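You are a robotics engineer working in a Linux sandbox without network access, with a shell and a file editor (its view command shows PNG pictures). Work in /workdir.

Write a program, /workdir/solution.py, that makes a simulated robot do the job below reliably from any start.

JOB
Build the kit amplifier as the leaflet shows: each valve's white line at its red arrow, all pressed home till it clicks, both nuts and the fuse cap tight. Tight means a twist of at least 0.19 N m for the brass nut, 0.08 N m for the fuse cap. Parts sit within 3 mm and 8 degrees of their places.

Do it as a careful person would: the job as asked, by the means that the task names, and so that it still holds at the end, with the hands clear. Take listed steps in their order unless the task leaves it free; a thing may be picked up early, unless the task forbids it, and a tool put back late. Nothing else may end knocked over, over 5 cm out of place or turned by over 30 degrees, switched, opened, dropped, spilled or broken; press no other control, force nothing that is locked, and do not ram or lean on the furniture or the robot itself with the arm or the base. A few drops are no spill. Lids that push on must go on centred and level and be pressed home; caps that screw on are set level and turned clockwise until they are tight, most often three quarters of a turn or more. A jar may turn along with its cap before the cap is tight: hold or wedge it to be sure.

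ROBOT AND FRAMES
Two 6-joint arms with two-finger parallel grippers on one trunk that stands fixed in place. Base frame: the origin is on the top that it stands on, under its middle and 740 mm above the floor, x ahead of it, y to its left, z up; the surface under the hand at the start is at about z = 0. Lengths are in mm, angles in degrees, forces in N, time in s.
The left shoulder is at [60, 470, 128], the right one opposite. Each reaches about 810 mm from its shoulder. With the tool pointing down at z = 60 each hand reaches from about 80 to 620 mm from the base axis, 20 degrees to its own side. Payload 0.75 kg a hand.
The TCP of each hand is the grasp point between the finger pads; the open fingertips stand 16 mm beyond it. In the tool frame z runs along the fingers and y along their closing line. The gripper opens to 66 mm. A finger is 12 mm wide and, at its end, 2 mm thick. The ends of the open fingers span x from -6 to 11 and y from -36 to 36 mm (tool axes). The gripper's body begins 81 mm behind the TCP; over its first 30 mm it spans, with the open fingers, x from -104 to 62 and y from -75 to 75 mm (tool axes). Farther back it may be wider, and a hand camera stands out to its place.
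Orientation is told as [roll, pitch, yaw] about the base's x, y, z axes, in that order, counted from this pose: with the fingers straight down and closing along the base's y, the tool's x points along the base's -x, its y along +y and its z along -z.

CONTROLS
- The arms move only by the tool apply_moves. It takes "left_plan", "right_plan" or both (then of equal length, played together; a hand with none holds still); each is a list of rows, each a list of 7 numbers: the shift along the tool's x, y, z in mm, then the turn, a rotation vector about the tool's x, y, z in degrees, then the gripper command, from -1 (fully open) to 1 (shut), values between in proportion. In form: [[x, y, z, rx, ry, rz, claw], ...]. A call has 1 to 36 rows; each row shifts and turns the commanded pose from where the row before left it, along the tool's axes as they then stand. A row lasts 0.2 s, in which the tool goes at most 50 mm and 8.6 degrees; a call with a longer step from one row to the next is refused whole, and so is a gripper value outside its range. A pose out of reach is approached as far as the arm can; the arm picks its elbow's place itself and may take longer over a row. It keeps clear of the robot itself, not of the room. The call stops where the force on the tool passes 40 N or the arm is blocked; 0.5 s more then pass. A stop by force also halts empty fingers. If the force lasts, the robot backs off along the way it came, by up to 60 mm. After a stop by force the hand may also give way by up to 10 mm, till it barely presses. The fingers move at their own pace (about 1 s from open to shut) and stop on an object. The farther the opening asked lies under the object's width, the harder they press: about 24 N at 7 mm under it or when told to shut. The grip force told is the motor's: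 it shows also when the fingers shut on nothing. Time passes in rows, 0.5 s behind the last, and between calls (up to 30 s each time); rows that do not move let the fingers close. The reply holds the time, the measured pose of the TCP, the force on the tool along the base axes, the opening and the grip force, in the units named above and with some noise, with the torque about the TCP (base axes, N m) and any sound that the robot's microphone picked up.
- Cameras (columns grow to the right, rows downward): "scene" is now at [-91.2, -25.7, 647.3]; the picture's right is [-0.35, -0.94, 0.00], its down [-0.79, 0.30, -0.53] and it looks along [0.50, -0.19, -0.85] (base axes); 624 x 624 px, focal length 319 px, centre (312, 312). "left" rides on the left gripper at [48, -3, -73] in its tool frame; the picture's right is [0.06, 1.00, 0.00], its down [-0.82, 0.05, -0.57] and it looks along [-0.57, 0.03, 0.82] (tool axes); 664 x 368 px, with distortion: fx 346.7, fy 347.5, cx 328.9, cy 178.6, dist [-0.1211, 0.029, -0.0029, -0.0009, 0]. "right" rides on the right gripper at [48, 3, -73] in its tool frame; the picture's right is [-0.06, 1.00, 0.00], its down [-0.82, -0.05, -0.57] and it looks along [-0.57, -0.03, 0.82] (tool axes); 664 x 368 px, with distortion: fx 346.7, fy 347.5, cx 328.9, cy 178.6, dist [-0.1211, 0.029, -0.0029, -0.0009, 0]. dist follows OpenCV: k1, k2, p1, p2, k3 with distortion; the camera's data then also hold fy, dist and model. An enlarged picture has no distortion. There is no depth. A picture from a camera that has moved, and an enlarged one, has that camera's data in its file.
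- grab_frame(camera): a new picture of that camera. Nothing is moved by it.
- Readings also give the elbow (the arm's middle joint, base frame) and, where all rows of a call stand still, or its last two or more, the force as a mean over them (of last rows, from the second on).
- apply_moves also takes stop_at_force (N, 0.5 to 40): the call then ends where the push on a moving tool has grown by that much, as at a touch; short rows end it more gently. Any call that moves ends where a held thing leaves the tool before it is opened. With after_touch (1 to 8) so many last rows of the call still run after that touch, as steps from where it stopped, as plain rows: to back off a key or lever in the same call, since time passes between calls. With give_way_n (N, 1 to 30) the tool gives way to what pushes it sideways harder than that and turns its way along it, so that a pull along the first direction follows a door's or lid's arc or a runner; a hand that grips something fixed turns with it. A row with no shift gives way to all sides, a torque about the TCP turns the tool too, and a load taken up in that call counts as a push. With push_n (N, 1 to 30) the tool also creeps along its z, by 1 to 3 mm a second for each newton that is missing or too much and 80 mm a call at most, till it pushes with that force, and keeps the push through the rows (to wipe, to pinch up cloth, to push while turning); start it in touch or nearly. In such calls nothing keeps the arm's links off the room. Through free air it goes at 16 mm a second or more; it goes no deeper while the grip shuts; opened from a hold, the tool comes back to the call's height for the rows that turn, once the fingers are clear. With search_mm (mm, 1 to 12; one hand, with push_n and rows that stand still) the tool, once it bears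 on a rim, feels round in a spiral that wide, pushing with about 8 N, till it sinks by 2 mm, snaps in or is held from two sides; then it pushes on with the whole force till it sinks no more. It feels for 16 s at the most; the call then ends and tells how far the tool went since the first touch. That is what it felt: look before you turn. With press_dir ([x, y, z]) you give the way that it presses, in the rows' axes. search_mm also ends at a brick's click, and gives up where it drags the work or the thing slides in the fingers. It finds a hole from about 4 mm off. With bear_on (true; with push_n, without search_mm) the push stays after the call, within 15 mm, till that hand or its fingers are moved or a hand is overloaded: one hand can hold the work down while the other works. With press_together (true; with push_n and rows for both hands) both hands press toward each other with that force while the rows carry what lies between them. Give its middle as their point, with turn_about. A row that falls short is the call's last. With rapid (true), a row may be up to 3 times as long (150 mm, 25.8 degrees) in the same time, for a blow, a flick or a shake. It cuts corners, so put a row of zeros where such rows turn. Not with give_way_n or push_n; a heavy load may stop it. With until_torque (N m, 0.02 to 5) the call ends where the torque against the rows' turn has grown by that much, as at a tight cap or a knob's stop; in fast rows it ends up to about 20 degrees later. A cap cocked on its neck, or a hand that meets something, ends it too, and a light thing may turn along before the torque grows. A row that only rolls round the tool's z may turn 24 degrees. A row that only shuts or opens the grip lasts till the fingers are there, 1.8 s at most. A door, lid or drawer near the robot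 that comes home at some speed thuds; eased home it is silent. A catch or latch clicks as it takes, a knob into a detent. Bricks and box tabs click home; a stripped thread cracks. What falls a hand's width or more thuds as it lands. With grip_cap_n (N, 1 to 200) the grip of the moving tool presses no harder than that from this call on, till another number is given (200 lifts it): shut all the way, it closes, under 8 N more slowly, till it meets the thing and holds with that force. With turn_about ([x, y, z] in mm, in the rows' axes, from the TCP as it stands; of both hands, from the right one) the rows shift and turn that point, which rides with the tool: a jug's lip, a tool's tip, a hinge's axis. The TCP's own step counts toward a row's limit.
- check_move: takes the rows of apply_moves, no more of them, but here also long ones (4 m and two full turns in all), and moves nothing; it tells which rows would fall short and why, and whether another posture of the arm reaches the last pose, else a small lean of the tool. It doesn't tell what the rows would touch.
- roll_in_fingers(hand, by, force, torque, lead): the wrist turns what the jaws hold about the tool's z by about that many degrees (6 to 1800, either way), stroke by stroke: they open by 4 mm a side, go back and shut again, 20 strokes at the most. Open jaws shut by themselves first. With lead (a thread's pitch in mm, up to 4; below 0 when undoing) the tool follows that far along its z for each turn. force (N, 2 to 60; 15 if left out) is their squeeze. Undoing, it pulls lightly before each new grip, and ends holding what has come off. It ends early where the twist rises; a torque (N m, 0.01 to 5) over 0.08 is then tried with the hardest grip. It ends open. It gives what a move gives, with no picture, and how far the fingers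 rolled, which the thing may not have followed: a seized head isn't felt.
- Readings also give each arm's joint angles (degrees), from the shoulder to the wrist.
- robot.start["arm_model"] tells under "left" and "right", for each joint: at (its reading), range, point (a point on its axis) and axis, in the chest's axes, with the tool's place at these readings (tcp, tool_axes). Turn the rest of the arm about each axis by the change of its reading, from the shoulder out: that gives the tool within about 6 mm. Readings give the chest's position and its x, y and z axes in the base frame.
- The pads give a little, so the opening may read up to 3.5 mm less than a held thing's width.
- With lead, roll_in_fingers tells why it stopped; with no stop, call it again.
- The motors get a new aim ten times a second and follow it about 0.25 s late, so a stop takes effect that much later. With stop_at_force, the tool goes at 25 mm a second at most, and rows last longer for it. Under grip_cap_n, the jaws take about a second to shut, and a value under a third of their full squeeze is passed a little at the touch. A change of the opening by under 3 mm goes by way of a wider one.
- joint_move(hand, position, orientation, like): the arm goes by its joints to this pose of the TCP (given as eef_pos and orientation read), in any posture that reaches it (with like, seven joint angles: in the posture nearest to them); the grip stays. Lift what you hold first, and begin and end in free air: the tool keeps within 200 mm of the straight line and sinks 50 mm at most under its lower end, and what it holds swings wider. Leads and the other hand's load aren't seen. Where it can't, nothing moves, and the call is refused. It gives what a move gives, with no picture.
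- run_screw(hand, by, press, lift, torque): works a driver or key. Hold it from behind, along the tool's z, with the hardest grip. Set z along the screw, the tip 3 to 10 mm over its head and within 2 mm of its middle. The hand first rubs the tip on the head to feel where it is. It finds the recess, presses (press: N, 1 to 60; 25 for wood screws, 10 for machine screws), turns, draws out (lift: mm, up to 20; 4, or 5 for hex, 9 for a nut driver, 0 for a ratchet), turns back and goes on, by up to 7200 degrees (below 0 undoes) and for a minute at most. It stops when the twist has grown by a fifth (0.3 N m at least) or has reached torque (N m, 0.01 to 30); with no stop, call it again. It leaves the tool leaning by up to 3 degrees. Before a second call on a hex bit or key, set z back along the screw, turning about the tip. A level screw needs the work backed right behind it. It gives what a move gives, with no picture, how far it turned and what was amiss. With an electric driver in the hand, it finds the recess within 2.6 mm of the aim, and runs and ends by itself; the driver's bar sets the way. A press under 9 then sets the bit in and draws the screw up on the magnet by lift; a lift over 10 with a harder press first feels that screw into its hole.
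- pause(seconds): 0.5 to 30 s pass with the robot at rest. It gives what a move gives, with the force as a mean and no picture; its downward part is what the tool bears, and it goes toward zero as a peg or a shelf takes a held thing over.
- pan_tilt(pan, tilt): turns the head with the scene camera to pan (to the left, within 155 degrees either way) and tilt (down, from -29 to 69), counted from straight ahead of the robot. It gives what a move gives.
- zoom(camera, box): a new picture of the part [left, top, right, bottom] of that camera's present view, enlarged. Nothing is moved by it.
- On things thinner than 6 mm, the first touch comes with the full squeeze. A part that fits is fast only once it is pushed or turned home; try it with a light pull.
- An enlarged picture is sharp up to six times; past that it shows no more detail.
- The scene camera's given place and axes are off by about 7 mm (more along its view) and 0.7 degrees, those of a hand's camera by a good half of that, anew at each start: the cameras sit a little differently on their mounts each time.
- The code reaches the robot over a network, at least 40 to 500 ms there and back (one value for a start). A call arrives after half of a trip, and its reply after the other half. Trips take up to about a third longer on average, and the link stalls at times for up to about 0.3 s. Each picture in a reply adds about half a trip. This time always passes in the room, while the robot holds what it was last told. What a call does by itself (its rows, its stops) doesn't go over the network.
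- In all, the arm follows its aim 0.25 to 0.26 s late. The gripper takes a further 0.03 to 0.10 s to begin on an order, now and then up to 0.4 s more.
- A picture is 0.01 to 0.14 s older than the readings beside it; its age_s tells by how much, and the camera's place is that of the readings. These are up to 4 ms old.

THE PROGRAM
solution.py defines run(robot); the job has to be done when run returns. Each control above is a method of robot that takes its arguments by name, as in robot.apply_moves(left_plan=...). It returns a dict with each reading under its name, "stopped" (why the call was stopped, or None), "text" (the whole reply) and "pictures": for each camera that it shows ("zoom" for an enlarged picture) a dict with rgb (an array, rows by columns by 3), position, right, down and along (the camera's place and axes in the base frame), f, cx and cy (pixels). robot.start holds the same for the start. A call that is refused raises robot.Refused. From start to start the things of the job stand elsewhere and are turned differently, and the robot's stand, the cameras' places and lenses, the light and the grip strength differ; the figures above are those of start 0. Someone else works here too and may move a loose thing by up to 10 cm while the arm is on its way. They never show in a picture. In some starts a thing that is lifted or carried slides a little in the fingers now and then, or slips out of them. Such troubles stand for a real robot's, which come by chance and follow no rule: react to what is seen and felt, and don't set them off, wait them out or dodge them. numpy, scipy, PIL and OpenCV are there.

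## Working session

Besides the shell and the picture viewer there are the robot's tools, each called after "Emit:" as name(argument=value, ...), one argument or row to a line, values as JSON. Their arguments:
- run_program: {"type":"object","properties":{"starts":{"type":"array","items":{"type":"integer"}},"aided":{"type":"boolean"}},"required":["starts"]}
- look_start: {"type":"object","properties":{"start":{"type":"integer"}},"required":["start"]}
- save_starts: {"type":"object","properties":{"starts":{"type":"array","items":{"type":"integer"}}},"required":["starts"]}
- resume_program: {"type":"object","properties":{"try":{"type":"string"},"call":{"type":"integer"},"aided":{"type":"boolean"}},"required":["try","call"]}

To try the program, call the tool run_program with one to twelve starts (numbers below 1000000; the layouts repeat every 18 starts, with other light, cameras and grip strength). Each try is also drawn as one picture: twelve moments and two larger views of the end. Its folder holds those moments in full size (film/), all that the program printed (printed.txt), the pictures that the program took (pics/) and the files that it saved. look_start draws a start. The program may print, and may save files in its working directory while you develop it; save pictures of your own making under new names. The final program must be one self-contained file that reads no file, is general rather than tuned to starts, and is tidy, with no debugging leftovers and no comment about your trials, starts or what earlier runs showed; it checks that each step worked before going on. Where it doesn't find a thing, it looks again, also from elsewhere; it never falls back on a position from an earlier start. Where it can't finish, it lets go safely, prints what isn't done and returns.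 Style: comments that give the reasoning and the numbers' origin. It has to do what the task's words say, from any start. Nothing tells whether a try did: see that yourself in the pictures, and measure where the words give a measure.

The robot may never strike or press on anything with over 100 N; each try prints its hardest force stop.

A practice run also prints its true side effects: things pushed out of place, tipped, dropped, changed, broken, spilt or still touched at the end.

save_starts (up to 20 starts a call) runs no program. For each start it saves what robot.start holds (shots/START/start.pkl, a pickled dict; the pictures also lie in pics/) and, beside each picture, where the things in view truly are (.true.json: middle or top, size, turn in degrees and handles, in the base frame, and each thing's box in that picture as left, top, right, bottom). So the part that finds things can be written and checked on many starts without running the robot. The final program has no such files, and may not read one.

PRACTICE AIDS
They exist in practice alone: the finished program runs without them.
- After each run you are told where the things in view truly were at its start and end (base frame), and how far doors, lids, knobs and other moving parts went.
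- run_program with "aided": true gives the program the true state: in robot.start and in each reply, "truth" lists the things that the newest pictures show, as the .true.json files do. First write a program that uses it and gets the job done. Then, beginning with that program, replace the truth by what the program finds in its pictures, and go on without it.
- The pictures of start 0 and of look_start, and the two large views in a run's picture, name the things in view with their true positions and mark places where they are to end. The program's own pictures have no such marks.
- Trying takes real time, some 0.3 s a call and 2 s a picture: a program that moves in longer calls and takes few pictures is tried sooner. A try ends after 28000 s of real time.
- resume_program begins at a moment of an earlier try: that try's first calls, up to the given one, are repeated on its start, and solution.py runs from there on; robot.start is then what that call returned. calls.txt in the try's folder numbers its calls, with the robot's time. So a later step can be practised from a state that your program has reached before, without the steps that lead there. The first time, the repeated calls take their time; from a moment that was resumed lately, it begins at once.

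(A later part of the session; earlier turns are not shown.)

```bash
cd /workdir && cat src/70_plan.py src/80_job.py
```

```text
# ---------------------------------------------------------------------------------------------
# Choosing hands, grasps and ways. Costs are rough measures of risk: 1 is worth avoiding.
# ---------------------------------------------------------------------------------------------

# Where the pads meet a part: the height on its axis, and how far beyond the TCP that lies. The
# second grip is nearer the fingertips, for where they would come too near the table.
GRIPS = {TRANSFORMER: [(28, 6), (26, 11)], NUT: [(9, 11), (10, 12.5)],
         CAPACITOR: [(41, 5), (38, 11)], RECTIFIER: [(63, 5), (63, 11)],
         SMALL_VALVE: [(38, 6), (36, 11)], SHIELD: [(38, 6), (36, 11)],
         POWER_VALVE: [(57, 5), (57, 11)], FUSE: [(28, 12), (27, 14.5)],
         FUSE_CAP: [(22, 10), (24, 12)], JEWEL: [(7.5, 12), (8, 13.5)], KNOB: [(11, 10), (12, 12)]}
KEYED = (*BASES, KNOB)
# Setting a part down on the way and taking it up again; laying it out in the open before that.
DETOUR, LAYING_OUT = 3.0, 17.0


def girth(kind, grasp):
    """The part's width between the pads, whose ends lie about 10 mm beyond the TCP."""
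    height = grasp[..., 2, 3] + 10 * grasp[..., 2, 2]
    return 2 * np.interp(height[..., None] + (-5, 0, 5), *kind.profile.T[::-1]).max(-1)


def standoff(kind, grasp):
    """How far back along the tool the fingertips are well clear of a part (35 mm at least)."""
    depths = (grasp[..., :3, 2] @ kind.points.T).min(-1) - (grasp[..., :3, 2] * grasp[..., :3, 3]).sum(-1)
    return np.maximum(26.5 - depths, 35)


def backed(tools, distances):
    tools = np.array(tools)
    tools[..., :3, 3] -= np.asarray(distances)[..., None] * tools[..., :3, 2]
    return tools


def lift_off(arm, tool):
    """Where a hand goes with a part just gripped: up, and outward if it is beside the arm's base."""
    outward = (tool[:3, 3] - arm.shoulder) * (1, 1, 0)
    return shift(*12 * unit(outward) * (length(outward) < 165)) @ lifted(tool, 25)


def cheapest(costs):
    return np.unravel_index(costs.argmin(), costs.shape)


class Place:
    """Where a part belongs: its pose on the chassis, and the heights above that pose at which
    its foot meets a rim on the way down."""

    def __init__(self, kind, at, foot, rims):
        self.kind, self.seat, self.rims = kind, shift(*at, foot), [rim - foot for rim in rims]


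class Planner:
    """Weighs the ways to bring parts of one kind to their places.

    A table holds a cost for each grasp: a row for each grip and tilt, a column for each azimuth
    about the part's axis. A grasp is the tool's pose in the part's frame.
    """

    def __init__(self, bench, kind):
        self.bench, self.kind, self.tables, self.free_spots = bench, kind, {}, None
        rows = [(*grip, tilt, 0.4 * k) for k, grip in enumerate(GRIPS[kind])
                for tilt in (0, 12, -12, 25, -25, 45, -45, 60, -60)]
        self.usual = len(rows)
        # A fallen part may leave room only for the very fingertips, and only at one of its ends.
        rows += [(share * kind.height, 13.5, tilt, 1 + 4 * abs(share - 0.55))
                 for share in (0.25, 0.42, 0.6, 0.85) for tilt in (45, -45, 60, -60, 75, -75, 90, -90)]
        self.all_grasps = SPINS @ np.array([shift(z=height) @ turn(1, tilt) @ TOOL_DOWN @ shift(z=-depth)
                                            for height, depth, tilt, _ in rows])[:, None]
        self.grasps, self.awkward = self.all_grasps[:self.usual], np.array(rows)[:, 3:]

    def table(self, arm, pose, grasps, rise, but=None, fine=False):
        """The cost of each grasp of a part at a pose, and the opening to come and go with.

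        The part must be able to rise by so much. Fine work wants a steady, upright hand.
        """
        key = arm.name, pose.tobytes(), grasps.tobytes()
        if key not in self.tables:
            tools, strain = pose @ grasps, self.bench.strain
            leaning = np.degrees(np.arccos(np.clip(-tools[..., 2, 2], -1, 1)))
            costs = (strain(arm, tools) * (1 if fine else 0.5) + (leaning / (15 if fine else 40)) ** 2
                     + 0.3 * strain(arm, lifted(tools, rise))
                     + 0.1 * strain(arm, backed(tools, standoff(self.kind, grasps))))
            costs[leaning > 75] = np.inf
            openings, girths = np.zeros(costs.shape), girth(self.kind, grasps).round()
            for width in np.unique(girths[np.isfinite(costs)]):
                these = np.isfinite(costs) & (girths == width)
                extra, openings[these] = self.room(tools[these], width, but, not fine)
                costs[these] += extra
            self.spare_base(arm, tools, standoff(self.kind, grasps), costs)
            self.tables[key] = costs, openings
        return self.tables[key]

    @staticmethod
    def spare_base(arm, tools, standoffs, costs):
        """Adds to the costs what the robot's guard round the arm's base forbids.

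        It counts the fingers as wide open, and is a drum to within 12 mm (so check_move tells).
        Grasps that come nearer than that are put to check_move, till the four best are known.
        """
        guard = Solid(shift(arm.shoulder[0] + 8, arm.shoulder[1]), 83, 108)
        fingers = np.vstack([*map(corners, hand_pieces(OPENING)[:2])])
        placed = fingers @ np.swapaxes(tools[..., :3, :3], -1, -2) + tools[..., None, :3, 3]
        gaps = guard.gap(placed.reshape(-1, 3)).reshape(placed.shape[:-1]).min(-1)
        costs += np.where(gaps < -12, np.inf, (np.maximum(20 - gaps, 0) / 12) ** 2)
        known = 0
        for k in np.argsort(costs, None)[:np.isfinite(costs).sum() * (gaps.min() < 15)]:
            k = np.unravel_index(k, costs.shape)
            before = backed(tools[k], standoffs[k])
            if gaps[k] > 15 or known < 4 and arm.permits(lifted(before, 60), lifted(before, 30), before,
                                                         tools[k], lift_off(arm, tools[k])):
                known += 1
            else:
                costs[k] = np.inf

    def room(self, tools, width, but, on_table):
        """What the things round a hand cost, and how wide its fingers can open."""
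        solids = self.bench.obstacles(but)
        gaps = clearances(solids, tools, BODY_POINTS)
        costs, openings = np.full(len(tools), np.inf), np.zeros(len(tools))
        for margin, needed, cost in ((9, 4, 0), (5, 3, 1), (3, 1.5, 3), (2, -1, 10)):
            left = np.flatnonzero(np.isinf(costs) & (gaps > 3))
            if len(left):
                opening = min(width + 2 * margin, OPENING)
                # Below the fingertips 1 mm is enough: hence the lift.
                fits = left[clearances(solids, lifted(tools[left], needed - 1),
                                       finger_points(opening)) > needed]
                costs[fits], openings[fits] = cost, opening
        if on_table:
            tips = np.array([(x, side * (width / 2 + out), 13, 1)
                             for x in (-5, 5) for side in (-1, 1) for out in (6, 13)])
            tips = (tips @ tools.transpose(0, 2, 1))[..., :3]
            costs += 8 * (self.bench.cluttered(tips) * (tips[..., 2] < 18)).mean(1)
        return costs + (np.maximum(15 - gaps, 0) / 8) ** 2, openings

    def at_place(self, arm, place, grasps, but):
        """The table for mounting a part."""
        pose = self.bench.chassis @ place.seat
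        costs, openings = self.table(arm, pose, grasps, place.rims[0] + 10, but, fine=True)
        # The hand's camera looks along the tool's -x, and should have the chassis before it.
        inward = unit(self.bench.chassis[:2, 3] - pose[:2, 3])
        return costs + 0.3 * (1 + (pose @ grasps)[..., :2, 0] @ inward), openings

    def stroke(self, arm, part):
        """For screwing a part down: (cost, first grasp, degrees free to turn clockwise, opening)."""
        costs, openings = self.table(arm, part.pose, self.grasps, 10, part, fine=True)
        free = (costs < costs.min(1)[:, None] + 3.5) & (self.bench.strain(arm, part.pose @ self.grasps) < 8)
        steps = np.cumprod([np.roll(free, k, 1) for k in range(29)], 0).sum(0) - 1
        costs = costs.min(1)[:, None] + self.awkward[:self.usual] + 25 / np.maximum(steps, 0.1)
        row, column = cheapest(costs)
        passed = (column - np.arange(max(steps[row, column], 0) + 1)) % len(AZIMUTHS)
        return costs[row, column], self.grasps[row, column], 10 * steps[row, column], openings[row, passed].min()

    def prod(self, arm, part):
        """For pressing on a part's top with the fingertips: (cost, tool pose in its frame)."""
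        grasps = SPINS @ np.array([shift(z=self.kind.height) @ turn(1, tilt) @ TOOL_DOWN @ shift(z=-16)
                                   for tilt in (0, 12, -12, 25, -25)])[:, None]
        tools = part.pose @ grasps
        costs = (self.table(arm, part.pose, grasps, 18, part, fine=True)[0]
                 + length(tools - arm.pose)[..., :3].sum(-1) / 300 + 0.2 * (1 - tools[..., :3, 0] @ arm.pose[:3, 0]))
        return costs.min(), grasps[cheapest(costs)]

    def spots(self, radius):
        """Bare places of a radius on the table, and what each costs."""
        bench = self.bench
        spots = table_spots(bench.mosaic, (0, 560, -560, 480), 30)
        gaps = np.min([solid.gap(spots + 5 * EZ) for solid in bench.obstacles()], 0) - radius
        keep = (gaps > 14) & bench.in_sight(bench.mosaic, spots + 25 * EZ)
        keep &= np.all([length((spots - arm.shoulder)[:, :2]) > 210 for arm in bench.arms], 0)
        spots, gaps = spots[keep], gaps[keep]
        around = spots[:, None] + np.vstack([arc(0, 0, 3, r, 12)[:, :3]
                                             for r in (5, radius, radius + 12)])
        return spots, 20 * bench.cluttered(around).mean(1) + (np.maximum(40 - gaps, 0) / 20) ** 2

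    def likely_spots(self, radius, target, *uses):
        """The few spots most worth weighing in full, judged by reach alone; a use is an arm and
        its grasps."""
        if self.free_spots is None or self.free_spots[0] != radius:
            self.free_spots = radius, *self.spots(radius)
        _, spots, own = self.free_spots
        places = np.array([shift(*spot) for spot in spots]).reshape(-1, 1, 1, 4, 4)
        costs, chosen = own + length(spots - target) / 500, []
        for arm, grasps in uses:
            tools = places @ grasps[:, ::3]
            costs = costs + (0.6 * self.bench.strain(arm, lifted(tools, 20))
                             + 3 * (1 + tools[..., 2, 2])).min((1, 2))
        for k in np.argsort(costs)[:np.isfinite(costs).sum()]:
            if len(chosen) < 3 and all(length(spots[k] - spots[j]) > 50 for j in chosen):
                chosen.append(k)
        return [(shift(*spots[k]), own[k]) for k in chosen]

    def laid_out(self, arm):
        """Yields (cost, pose) for laying the held part flat where a better grasp is free."""
        kind, grasp = self.kind, inverse(arm.hold)
        flat = turn(1, 90) @ shift(*-kind.middle) @ min(SPINS, key=lambda spin: (spin @ grasp)[0, 3])
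        flat = SPINS[::3] @ lifted(flat, kind.radius)
        for spot, cost in self.likely_spots(kind.height / 2 + 8, arm.pose[:3, 3], (arm, self.grasps[:5])):
            for pose in spot @ flat:
                down = self.table(arm, pose, grasp[None, None], 15, arm.load)[0].min()
                # Only a grasp that leans well toward the part's top can stand it up.
                yield cost + down + self.table(arm, pose, self.grasps[14:], 25, arm.load)[0].min(), pose

    def ways(self, part, place, arm, direct):
        """Yields (cost, grasp, opening to take it with, pose to set it down in or None) for an arm.

        If the arm already holds the part, its grasp is given. A part that is round, or whose
        line is yet unknown, can be mounted at any azimuth; else only at the one it was taken at.
        """
        def mounting(costs):
            if self.kind not in KEYED:
                return np.broadcast_to(costs.min(1)[:, None], costs.shape)
            if part.marked:
                return costs
            luck = np.minimum(costs, costs.min() + DETOUR + 1).mean(1)
            return np.broadcast_to(luck[:, None], costs.shape)

        if arm.load is part:
            grasps = (SPINS @ inverse(arm.hold))[None]
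            taking, openings = np.where(AZIMUTHS == 0, 0, np.inf)[None], np.zeros((1, 36))
        else:
            grasps = self.grasps if part.upright else self.all_grasps
            taking, openings = self.table(arm, part.pose, grasps, 25, part)
            taking = taking + self.awkward[:len(grasps)]
        if np.isinf(taking).all():
            return
        usable = taking.min(1) < taking.min() + 12
        grasps, taking, openings = grasps[usable], taking[usable], openings[usable]
        if direct:
            costs = taking + mounting(self.at_place(arm, place, grasps, arm.load)[0])
            best = cheapest(costs)
            yield costs[best], grasps[best], openings[best], None
            if costs[best] < taking.min() + DETOUR + 1:
                return
        target = put(self.bench.chassis, place.seat[:3, 3])
        for taker in self.bench.arms:
            later = self.at_place(taker, place, self.grasps, arm.load)[0] + self.awkward[:self.usual]
            if np.isinf(later).all():
                continue
            # By the time it is taken up again its line is known.
            if not (self.kind in KEYED and part.marked):
                later = np.broadcast_to(later.min(1)[:, None], later.shape)
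            for spot, cost in self.likely_spots(self.kind.radius, target, (arm, grasps), (taker, self.grasps[:5])):
                down = self.table(arm, spot, grasps, 15, arm.load)[0]
                up = self.table(taker, spot, self.grasps, 25, arm.load)[0]
                for k, spin in enumerate(SPINS):
                    first = taking + np.roll(down, -k, 1)
                    second = min((np.roll(up, -k, 1) + later).min(), 40)
                    best = cheapest(first)
                    yield DETOUR + cost + first[best] + second, grasps[best], openings[best], spot @ spin

    def best(self, part, place, arms, direct=True):
        """The cheapest way: (cost, arm, grasp, opening, pose to set the part down in or None)."""
        ways = [(way[0], arm, *way[1:]) for arm in arms for way in self.ways(part, place, arm, direct)]
        least = min([way[0] for way in ways], default=np.inf)
        for arm in arms if least > LAYING_OUT and not part.upright else ():
            if arm.load is part:
                ways += [(LAYING_OUT + cost, arm, None, None, pose) for cost, pose in self.laid_out(arm)]
            elif not part.laid_out:
                costs, openings = self.table(arm, part.pose, self.all_grasps, 25, part)
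                best = cheapest(costs + self.awkward)
                ways.append((LAYING_OUT + costs[best], arm, self.all_grasps[best], openings[best], None))
        return min(ways, key=lambda way: way[0], default=(np.inf,))

    def choose(self, parts, places):
        """The part and place to do next, with an eye to the pair that is left, and the way."""
        ways = {(part, place): self.best(part, place, self.bench.arms) for part in parts for place in places}

        def in_all(pair):
            rest = [way[0] for other, way in ways.items() if not set(other) & set(pair)]
            return ways[pair][0] + 0.9 * min(min(rest, default=0), 30)

        pair = min(ways, key=in_all)
        return *pair, ways[pair]


# ---------------------------------------------------------------------------------------------
# The job
# ---------------------------------------------------------------------------------------------

def steps():
    """The leaflet's steps in their order: a kind of part and its places."""
    listed = [(TRANSFORMER, STUDS, 50, [108]), (NUT, STUDS, 99.8, [108]),
              (CAPACITOR, CAPACITOR_SOCKETS, 50.5, [58.7]), (RECTIFIER, [RECTIFIER_SOCKET], 50.5, [60.7]),
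              (SMALL_VALVE, SMALL_SOCKETS, 50.5, [57.7]), (SHIELD, SMALL_SOCKETS, 50, [108, 57.7]),
              (POWER_VALVE, POWER_SOCKETS, 50.5, [60.7]), (FUSE, [FUSE_HOLDER], 54, [68]),
              (FUSE_CAP, [FUSE_HOLDER], 63, [86, 68]), (JEWEL, [LAMP], 51.5, [61]), (KNOB, SHAFTS, 53, [63.5])]
    return [Step(kind, [Place(kind, at, foot, rims) for at in places]) for kind, places, foot, rims in listed]


class Step:
    """The places still to be filled with a kind of part, and the mounted parts that are still to
    be screwed down or pressed home."""

    def __init__(self, kind, places):
        self.kind, self.places, self.slack = kind, places, []

    @property
    def done(self):
        return not self.places and not self.slack


class Job:
    def __init__(self, robot):
        self.bench, self.steps, self.mishaps = Bench(robot), steps(), (Trouble, robot.Refused)

    def build(self):
        self.bench.calibrate()
        self.bench.survey()
        for step in self.steps:
            troubles, upset = 0, False
            while not step.done:
                try:
                    if upset:
                        self.recover(step)
                    upset = False
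                    self.advance(step)
                except self.mishaps as trouble:
                    print(f"{step.kind.name}: {trouble}")
                    troubles, upset = troubles + 1, True
                    if troubles > 7:
                        return

    def withdraw(self):
        """Leaves both hands empty and out of the way, and tells what isn't done."""
        left = [step for step in self.steps if not step.done]
        for arm in self.bench.arms:
            for _ in range(3):
                try:
                    if left:
                        self.empty(arm, left[0])
                    self.bench.park(arm)
                    break
                except self.mishaps as trouble:
                    print(f"{arm.name} hand: {trouble}")
        for step in left:
            print(f"Not done: {step.kind.name}")

    def advance(self, step):
        """Makes a mounted part fast, or else mounts the next."""
        bench, kind = self.bench, step.kind
        if step.slack:
            self.make_fast(step.slack[0], step)
        else:
            if not any(part.kind is kind for part in bench.loose):
                bench.search(kind)
            parts = [part for part in bench.loose if part.kind is kind]
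            part, place, way = Planner(bench, kind).choose(parts, step.places)
            self.deliver(part, place, way)
            step.places.remove(place)
            # A shield can rock its valve loose unheard, since only a call's last sound is told.
            covered = [other for other in bench.mounted if other.kind is SMALL_VALVE
                       and kind is SHIELD and length((other.seat - part.seat)[:2, 3]) < 1]
            if kind in THREADS or kind in LATCHED and not part.clicked:
                step.slack += covered + [part]
            step.slack += covered
        for arm in bench.arms:
            if "pop" in arm.sounds and not step.slack:
                step.slack += [part for part in bench.parts() if part.kind in LATCHED and part.kind is not SHIELD
                               and part in bench.mounted and length((part.pose - arm.pose)[:2, 3]) < 85]
            arm.sounds.clear()

    def make_fast(self, part, step):
        """Screws a mounted part down or presses it home, with the hand that does so best."""
        bench = self.bench
        bench.parts()
        planner = Planner(bench, part.kind)
        plan = planner.stroke if part.kind in THREADS else planner.prod
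        (cost, *how), arm = min(((plan(arm, part), arm) for arm in bench.arms), key=lambda way: way[0][0])
        if cost > 100:
            raise Trouble(f"no hand can get at the {part.kind.name}")
        if part.kind in THREADS:
            height, seated = 0.0, Handler(bench, arm).tighten(part, *how)
        else:
            height = Handler(bench, arm).press_home(part, *how)
            seated = part.clicked or height < 3 and part.kind not in KEYED
        step.slack.pop(0)
        if not seated:
            # It is gone, stands on a rim, or its key is turned: it has to be put in anew.
            bench.mounted.remove(part)
            bench.loose.append(Part(part.kind, lifted(part.pose, height)))
            bench.lost[part.kind] = part.centre
            step.places.append(part.place)
            raise Trouble(f"the {part.kind.name} is not seated")

    def deliver(self, part, place, way):
        """Takes a part to its place, by way of the table where it needs another hand or grasp."""
        bench, kind = self.bench, part.kind
        for _ in range(6):
            if np.isinf(way[0]):
                raise Trouble("no hand can get at it")
            _, arm, grasp, opening, _ = way
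            handler = Handler(bench, arm)
            if handler.pick(part, grasp, opening):
                if kind in BASES and angle(arm.hold[:3, 2], -EZ) < 50:
                    handler.find_line()
                way = Planner(bench, kind).best(part, place, [arm], part.marked or kind not in KEYED)
                if np.isinf(way[0]):
                    raise Trouble("there is nowhere to take it")
                if way[4] is None:
                    return handler.mount(place)
                handler.set_down(way[4])
            way = Planner(bench, kind).best(part, place, bench.arms)
        raise Trouble("no grasp suits its place")

    def recover(self, step):
        """Empties the hands and maps the table anew."""
        for arm in self.bench.arms:
            self.empty(arm, step)
        self.bench.survey()

    def empty(self, arm, step):
        """Puts down what a hand still holds, and draws the open hand back."""
        bench, handler, part = self.bench, Handler(self.bench, arm), arm.load
        if part and handler.holds():
            arm.rise(20)
            way = Planner(bench, part.kind).best(part, step.places[0], [arm], direct=False)
            if np.isfinite(way[0]):
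                return handler.set_down(way[4])
            # With nowhere to take it, it is at least lowered till it bears on something.
            for _ in range(2):
                arm.press(4, 25)
        if part:
            bench.loose.remove(part)
            bench.lost[part.kind], arm.load = handler.held[:3, 3], None
        if arm.claw == 1:
            arm.jaws(arm.width + 14)
            arm.line(backed(arm.pose, 35), 9)


def run(robot):
    job = Job(robot)
    try:
        job.build()
    except job.mishaps as trouble:
        print(f"Stopping: {trouble}")
    job.withdraw()
```

```bash
cd /workdir && cat src/75_handling.py
```

```text
# ---------------------------------------------------------------------------------------------
# Taking, showing, plugging in and screwing down
# ---------------------------------------------------------------------------------------------

# The samples of an enlarged picture share the shape's own errors, so a spread has to be ten
# times tighter to keep its weight against them.
ENLARGED = 0.1
LATCHED = CAPACITOR, RECTIFIER, SMALL_VALVE, SHIELD, POWER_VALVE, JEWEL, KNOB
# The degrees that a part turns till it bears, its thread's pitch, and what counts as tight in N m.
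THREADS = {NUT: (2160, 1.0, 0.19), FUSE_CAP: (720, 1.5, 0.08)}


class Handler:
    """What one arm does with parts."""

    def __init__(self, bench, arm):
        self.bench, self.arm = bench, arm

    @property
    def held(self):
        return self.arm.pose @ self.arm.hold

    def tool_for(self, pose):
        return pose @ inverse(self.arm.hold)

    def close_look(self, part, pose, spread, reach, camera=None):
        """An enlarged picture of a part that should be within reach mm of a pose, and its fit."""
        view = self.bench.look(camera or self.arm.name, put(pose, part.kind.points), reach + 4)
        return view, recognised(view, part.kind, pose, spread, self.bench.solids(part), reach)

    @staticmethod
    def follow_pointer(view, seen):
        """Turns a knob's pose to its pointer; returns whether that showed."""
        degrees = pointer_turn(view, seen.pose) if seen.kind is KNOB else None
        if degrees is not None:
            seen.pose = seen.pose @ turn(2, degrees)
        return degrees is not None

    # Taking

    def locate(self, part):
        """Looks at a loose part from close by; returns whether it lies much as was thought."""
        bench, kind = self.bench, part.kind
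        spread = (6, 6, 0.5, 0.2, 0.2, 0.1) if part.upright else (4, 4, 4, 4, 4, 0.1)
        view, seen = self.close_look(part, part.pose, ENLARGED * np.array(spread), 12)
        if seen.score < (0.5 if kind in (FUSE_CAP, KNOB, NUT, JEWEL) and part.upright else 0.33):
            bench.loose.remove(part)
            zone = np.repeat(part.centre[:2], 2) + (-120, 120, -120, 120)
            if not bench.adopt([bench.look(self.arm.name)], {kind: 1}, zone):
                bench.lookalikes.append(part)
            raise Trouble(f"the {kind.name} is not where it was seen")
        if not part.upright:
            seen.pose = rested(kind, seen.pose, view.eye, bench.supports())
        part.marked |= self.follow_pointer(view, seen)
        change = untwist(inverse(part.pose) @ seen.pose)
        part.pose = seen.pose
        return length(change[:3]) < 7 and length(change[3:]) < 10

    def pick(self, part, grasp, opening):
        """Takes a part up. Returns False, hands empty, if its grasp has to be chosen anew."""
        bench, arm, kind = self.bench, self.arm, part.kind
        bench.take_turn(arm)
        arm.set_opening(opening)
        bench.travel(arm, backed(part.pose @ grasp, standoff(kind, grasp)))
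        if not self.locate(part):
            return False
        tool = part.pose @ grasp
        if not arm.permits(tool, lift_off(arm, tool)):
            return False
        arm.line(backed(tool, standoff(kind, grasp) - 7), 8)
        arm.settle(backed(tool, standoff(kind, grasp) - 7), 1.3)
        arm.line(tool, 6)
        arm.settle(tool, 1.0)
        arm.jaws(0)
        # The pads centre the part between them; along and across them it stays where it was.
        miss = untwist(inverse(tool) @ arm.pose)
        arm.load, arm.hold = part, shift(-miss[0], 0, -miss[2]) @ inverse(grasp)
        self.feel_hold()
        arm.line(lift_off(arm, arm.pose), 6)
        self.feel_hold()
        if not part.upright:
            self.check_hold()
        return True

    def holds(self):
        """The pads give by up to 3.5 mm; a part that is caught askew reads wider."""
        arm = self.arm
        return -5 < arm.width - girth(arm.load.kind, inverse(arm.hold)) < 6 and arm.width > 2

    def feel_hold(self):
        if not self.holds():
            raise Trouble(f"the fingers do not hold the {self.arm.load.kind.name}")

    def hold_spread(self, loose):
        """The covariance of a held part's pose. Between flat pads it can slide along x and z and
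        swing about y, but little else."""
        about = inverse(self.arm.hold) @ shift(z=8)
        _, slopes = derivative(lambda x: untwist(about @ twist(x) @ inverse(about)), np.zeros(6))
        spread = ENLARGED * (np.array([2, 0.8, 1.5, 0.7, 4, 0.3]) + np.repeat([loose, 0], 3))
        return slopes @ np.diag(spread ** 2) @ slopes.T

    def check_hold(self):
        """Sees how the part lies in the fingers: it may have slid. Things behind it can look
        alike, so the farther off a fit lies, the better it has to be. The fuse hardly shows."""
        self.feel_hold()
        arm, part, spread = self.arm, self.arm.load, self.hold_spread(0)
        if part.kind is FUSE and part.upright:
            return
        view, seen = self.close_look(part, self.held, spread, 7)
        unmoved = sighting([view], part.kind, self.held, spread, self.bench.solids(part))
        if seen.score - 0.025 * length(seen.centre - unmoved.centre) < unmoved.score:
            seen = unmoved
        if seen.score > 0.35:
            part.marked |= self.follow_pointer(view, seen)
            arm.hold = inverse(arm.pose) @ seen.pose

    def find_line(self):
        """Turns a valve before the scene camera till two views agree on its white line.

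        A gleam on the base looks like the line, but doesn't turn with the valve.
        """
        bench, arm, part = self.bench, self.arm, self.arm.load
        poses = shift(260, np.sign(arm.shoulder[1]) * 230, 190) @ SPINS
        facings = np.array([heading(put(inverse(pose), bench.overview.eye)) for pose in poses])
        costs = bench.strain(arm, self.tool_for(poses))
        costs += abs(joints(arm.shoulder, self.tool_for(poses))[:, 5] - arm.q[5]) / 100
        contrasts, guess, part.marked = np.zeros((0, 360)), 270 if part.marked else None, False
        while np.isfinite(costs).any():
            if guess is None:
                unseen = np.isnan(contrasts).all(0)
                wanted = -(unseen & (abs(wrap(DEGREES - facings[:, None])) < 45)).sum(1) / 10
            else:
                wanted = (wrap(facings - guess) / 15) ** 2
            k = np.nanargmin(costs + wanted)
            costs[abs(wrap(facings - facings[k])) < 25] = np.inf
            bench.travel(arm, self.tool_for(poses[k]))
            self.feel_hold()
            view, seen = self.close_look(part, self.held, self.hold_spread(2), 8, "scene")
            if seen.score > 0.25:
                contrasts = np.vstack([contrasts, line_contrast(view, part.kind, seen.pose)])
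                guess, confirmed = agreed_line(contrasts)
                if confirmed:
                    arm.hold, part.marked = arm.hold @ turn(2, guess + 90), True
                    return

    # Putting down

    def lower(self, pose, height, step, touching=True):
        self.arm.line(self.tool_for(lifted(pose, height)), step, touching)

    def hover(self, pose, height, within):
        """Brings the held part's foot to rest over a pose."""
        self.lower(pose, height, 5, touching=False)
        self.arm.settle(self.tool_for(lifted(pose, height)), within, self.arm.hold[:3, 3])

    def let_go(self, opening):
        """Opens before anything else moves: the latches give way to a light pull."""
        arm = self.arm
        distance = standoff(arm.load.kind, inverse(arm.hold))
        arm.jaws(opening)
        arm.load = None
        arm.line(backed(arm.pose, distance), 9)

    def set_down(self, pose):
        bench, arm, part = self.bench, self.arm, self.arm.load
        bench.travel(arm, self.tool_for(lifted(pose, 15)))
        self.check_hold()
        opening = Planner(bench, part.kind).table(arm, pose, inverse(arm.hold)[None, None], 15, part)[1]
        self.hover(pose, 4, 1.5)
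        # The arm is soft: aiming 3 mm too low rests the part with a few newtons.
        self.lower(pose, -3, 1.7)
        self.feel_hold()
        part.pose = shift(*(self.held - pose)[:2, 3]) @ pose
        part.laid_out |= not part.upright
        self.let_go(max(opening[0, 0], arm.width + 8))

    # Mounting

    def sight_chassis(self):
        """The chassis as this hand sees it from where it is. The fingers and the parts hide much
        of it, so a poorer fit will do as long as it agrees with what is known."""
        bench, arm = self.bench, self.arm
        view = bench.look(arm.name)
        hiding = [arm.load.kind.solid(self.held)] if arm.load else []
        for wide in (False, True):
            fit = bench.fit_chassis(view, wide, learn=False, hiding=hiding)
            off = length(untwist(inverse(bench.chassis) @ fit.pose)[:3])
            if fit.sound and off < 12 or fit.support > 0.28 and fit.hits > 14 and off < 3:
                return fit.pose
        raise Trouble("the chassis is not where it was seen")

    def insert(self, seat, place):
        """Lowers the held part over each rim and presses it home; returns whether it got there.

        A straight descent is gentlest. Only a part that catches on a rim is felt into its hole.
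        """
        def height():
            return (self.held - seat)[2, 3]

        def heard(sound):
            return sound in arm.sounds[first:]

        def feel_in():
            reply = arm.press(8, 2, search_mm=5)
            return "two sides" in (reply["stopped"] or "") and length((self.held - seat)[:2, 3]) < 4

        arm, kind, first = self.arm, place.kind, len(self.arm.sounds)
        for rim in place.rims:
            if arm.synced:
                self.hover(seat, rim + 4, 0.5 if rim == place.rims[0] else 0.8)
                self.lower(seat, max(rim - 7, 0.5), 1.5)
            if height() > rim - 3 and not heard("snap") and not feel_in() and height() > rim - 3:
                return False
        if kind is SHIELD and heard("pop") and height() < 6:
            # It has rocked its valve loose, which has to click again before the shield does.
            return True
        if arm.synced and not heard("snap"):
            self.lower(seat, -2, 3)
        for _ in range(4):
            before = height()
            if heard("snap"):
                break
            arm.press(11 if kind in LATCHED else 6)
            if before - height() < 2:
                break
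        if kind not in LATCHED:
            # A part that has slid in the fingers is home at another height: then its hole tells.
            return -2.5 < height() < 2.5 or feel_in() and height() < 8
        if not heard("snap"):
            feel_in()
        if not heard("snap"):
            arm.press(16)
        arm.load.clicked = heard("snap")
        return arm.load.clicked

    def mount(self, place):
        bench, arm, part, kind = self.bench, self.arm, self.arm.load, place.kind
        grasps = (SPINS @ inverse(arm.hold))[None]
        costs, openings = Planner(bench, kind).at_place(arm, place, grasps, part)
        k = 0 if kind in KEYED else costs.argmin()
        clear = place.rims[0] + 10
        bench.travel(arm, self.tool_for(lifted(bench.chassis @ place.seat @ SPINS[k], clear)))
        # A key that doesn't find its slot is tried a little to either side.
        for aside in (0, 0, 6, -6):
            self.check_hold()
            seat = self.sight_chassis() @ place.seat @ SPINS[k] @ turn(2, aside)
            if self.insert(seat, place):
                break
            self.lower(seat, clear, 5)
            arm.sync()
            if not self.holds():
                # It may have stayed behind because it was on its thread after all.
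                break
        else:
            raise Trouble(f"the {kind.name} does not go home")
        self.let_go(max(openings[0, k], girth(kind, inverse(arm.hold)) + 5))
        self.confirm(part, place)

    def confirm(self, part, place):
        """Counts a part that was let go as mounted if it is seen to stand at its place."""
        bench = self.bench
        part.pose = bench.chassis @ place.seat
        bench.fit_chassis(bench.look(self.arm.name), hiding=[part.solid])
        spread = ENLARGED * np.array([1.5, 1.5, 1.5, 4, 4, 0.1])
        _, seen = self.close_look(part, bench.chassis @ place.seat, spread, 4)
        bench.loose.remove(part)
        if seen.score < 0.3 and not part.clicked:
            bench.lost[part.kind] = part.centre
            raise Trouble(f"the {part.kind.name} is not at its place")
        part.place, part.seat = place, place.seat
        bench.mounted.append(part)

    def press_home(self, part, grasp):
        """Presses on a mounted part with the fingertips: on a shield's rim, else on its middle.
        Returns how far above its seat it then is."""
        bench, arm, first = self.bench, self.arm, len(self.arm.sounds)
        bench.take_turn(arm)
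        bench.travel(arm, lifted(bench.chassis @ part.seat @ grasp, 18))
        tool = self.sight_chassis() @ part.seat @ grasp
        arm.set_opening(24.5 if part.kind is SHIELD else 1)
        arm.line(lifted(tool, 14), 1.2)
        arm.settle(lifted(tool, 14), 0.6)
        arm.line(lifted(tool, -1), 2.5, touching=True)
        arm.press(10)
        height = (arm.pose - tool)[2, 3]
        arm.rise(24)
        part.clicked |= "snap" in arm.sounds[first:]
        return height

    def tighten(self, part, grasp, span, opening):
        """Screws a part down, stroke by stroke. Returns False if it isn't there to be gripped.

        The torque reads to 0.02 N m, so the aim is three times that above what counts as tight.
        """
        def tool(degrees, distance=0.0):
            return backed(chassis @ part.seat @ turn(2, -degrees) @ grasp, distance)

        bench, arm, chassis = self.bench, self.arm, self.bench.chassis
        (needed, pitch, tight), clear = THREADS[part.kind], standoff(part.kind, grasp)
        first, best, limit = 0.0, 0.0, max(part.turned, needed) + 360
        bench.take_turn(arm)
        arm.set_opening(opening)
        bench.travel(arm, tool(0, clear))
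        # The wrist's own friction shows in its torque: that is felt in free air first.
        friction = np.mean([*map(arm.wind, arm.leading([arm.reach(tool(d, clear)) for d in range(3, 18, 3)]))])
        while True:
            chassis = self.sight_chassis()
            arm.line(tool(first), 8)
            arm.settle(tool(first), 0.7)
            arm.jaws(0)
            if abs(arm.width - girth(part.kind, grasp)) > 5:
                return False
            gone, most = self.stroke(part, grasp, span - first, friction + tight + 0.06)
            part.turned, best = part.turned + gone, max(best, most - friction)
            part.seat = lifted(part.place.seat, -pitch * min(part.turned, needed) / 360)
            arm.jaws(opening)
            arm.line(backed(arm.pose, clear), 9)
            if best > tight + 0.06 or part.turned > limit:
                break
            # The nut has eight flats: the next grip meets it just as this one did.
            last, first = first + gone, (first + gone) % 45 * (span > 80)
            arm.follow([arm.reach(tool(d, clear)) for d in np.linspace(last, first, int(gone / 22.5) + 3)])
        if best < tight + 0.02:
            raise Trouble(f"the {part.kind.name} does not get tight")
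        return True

    def stroke(self, part, grasp, span, torque):
        """Turns a gripped part clockwise, pressing lightly, till the wrist bears a torque; returns
        the degrees gone and the most that it bore.

        On a part that is tight the pads slip and roll off it, dragging the chassis along. So the
        torque is read after each step, and the steps are short where it may be about to rise.
        """
        arm, near = self.arm, THREADS[part.kind][0] - 200 - part.turned
        about = lifted(arm.pose @ inverse(grasp), -1.5)
        degrees = [d for d in np.arange(7.5, span + 1, 7.5) if d % 45 == 0 or d > min(near, span - 7.5)]
        commands, most = arm.leading([arm.reach(about @ turn(2, -d) @ grasp) for d in degrees]), 0.0
        for gone, command in zip(degrees, commands):
            most = max(most, arm.wind(command))
            if most > torque or length((arm.pose @ inverse(grasp) - about)[:2, 3]) > 3.5:
                break
        return gone, most
```

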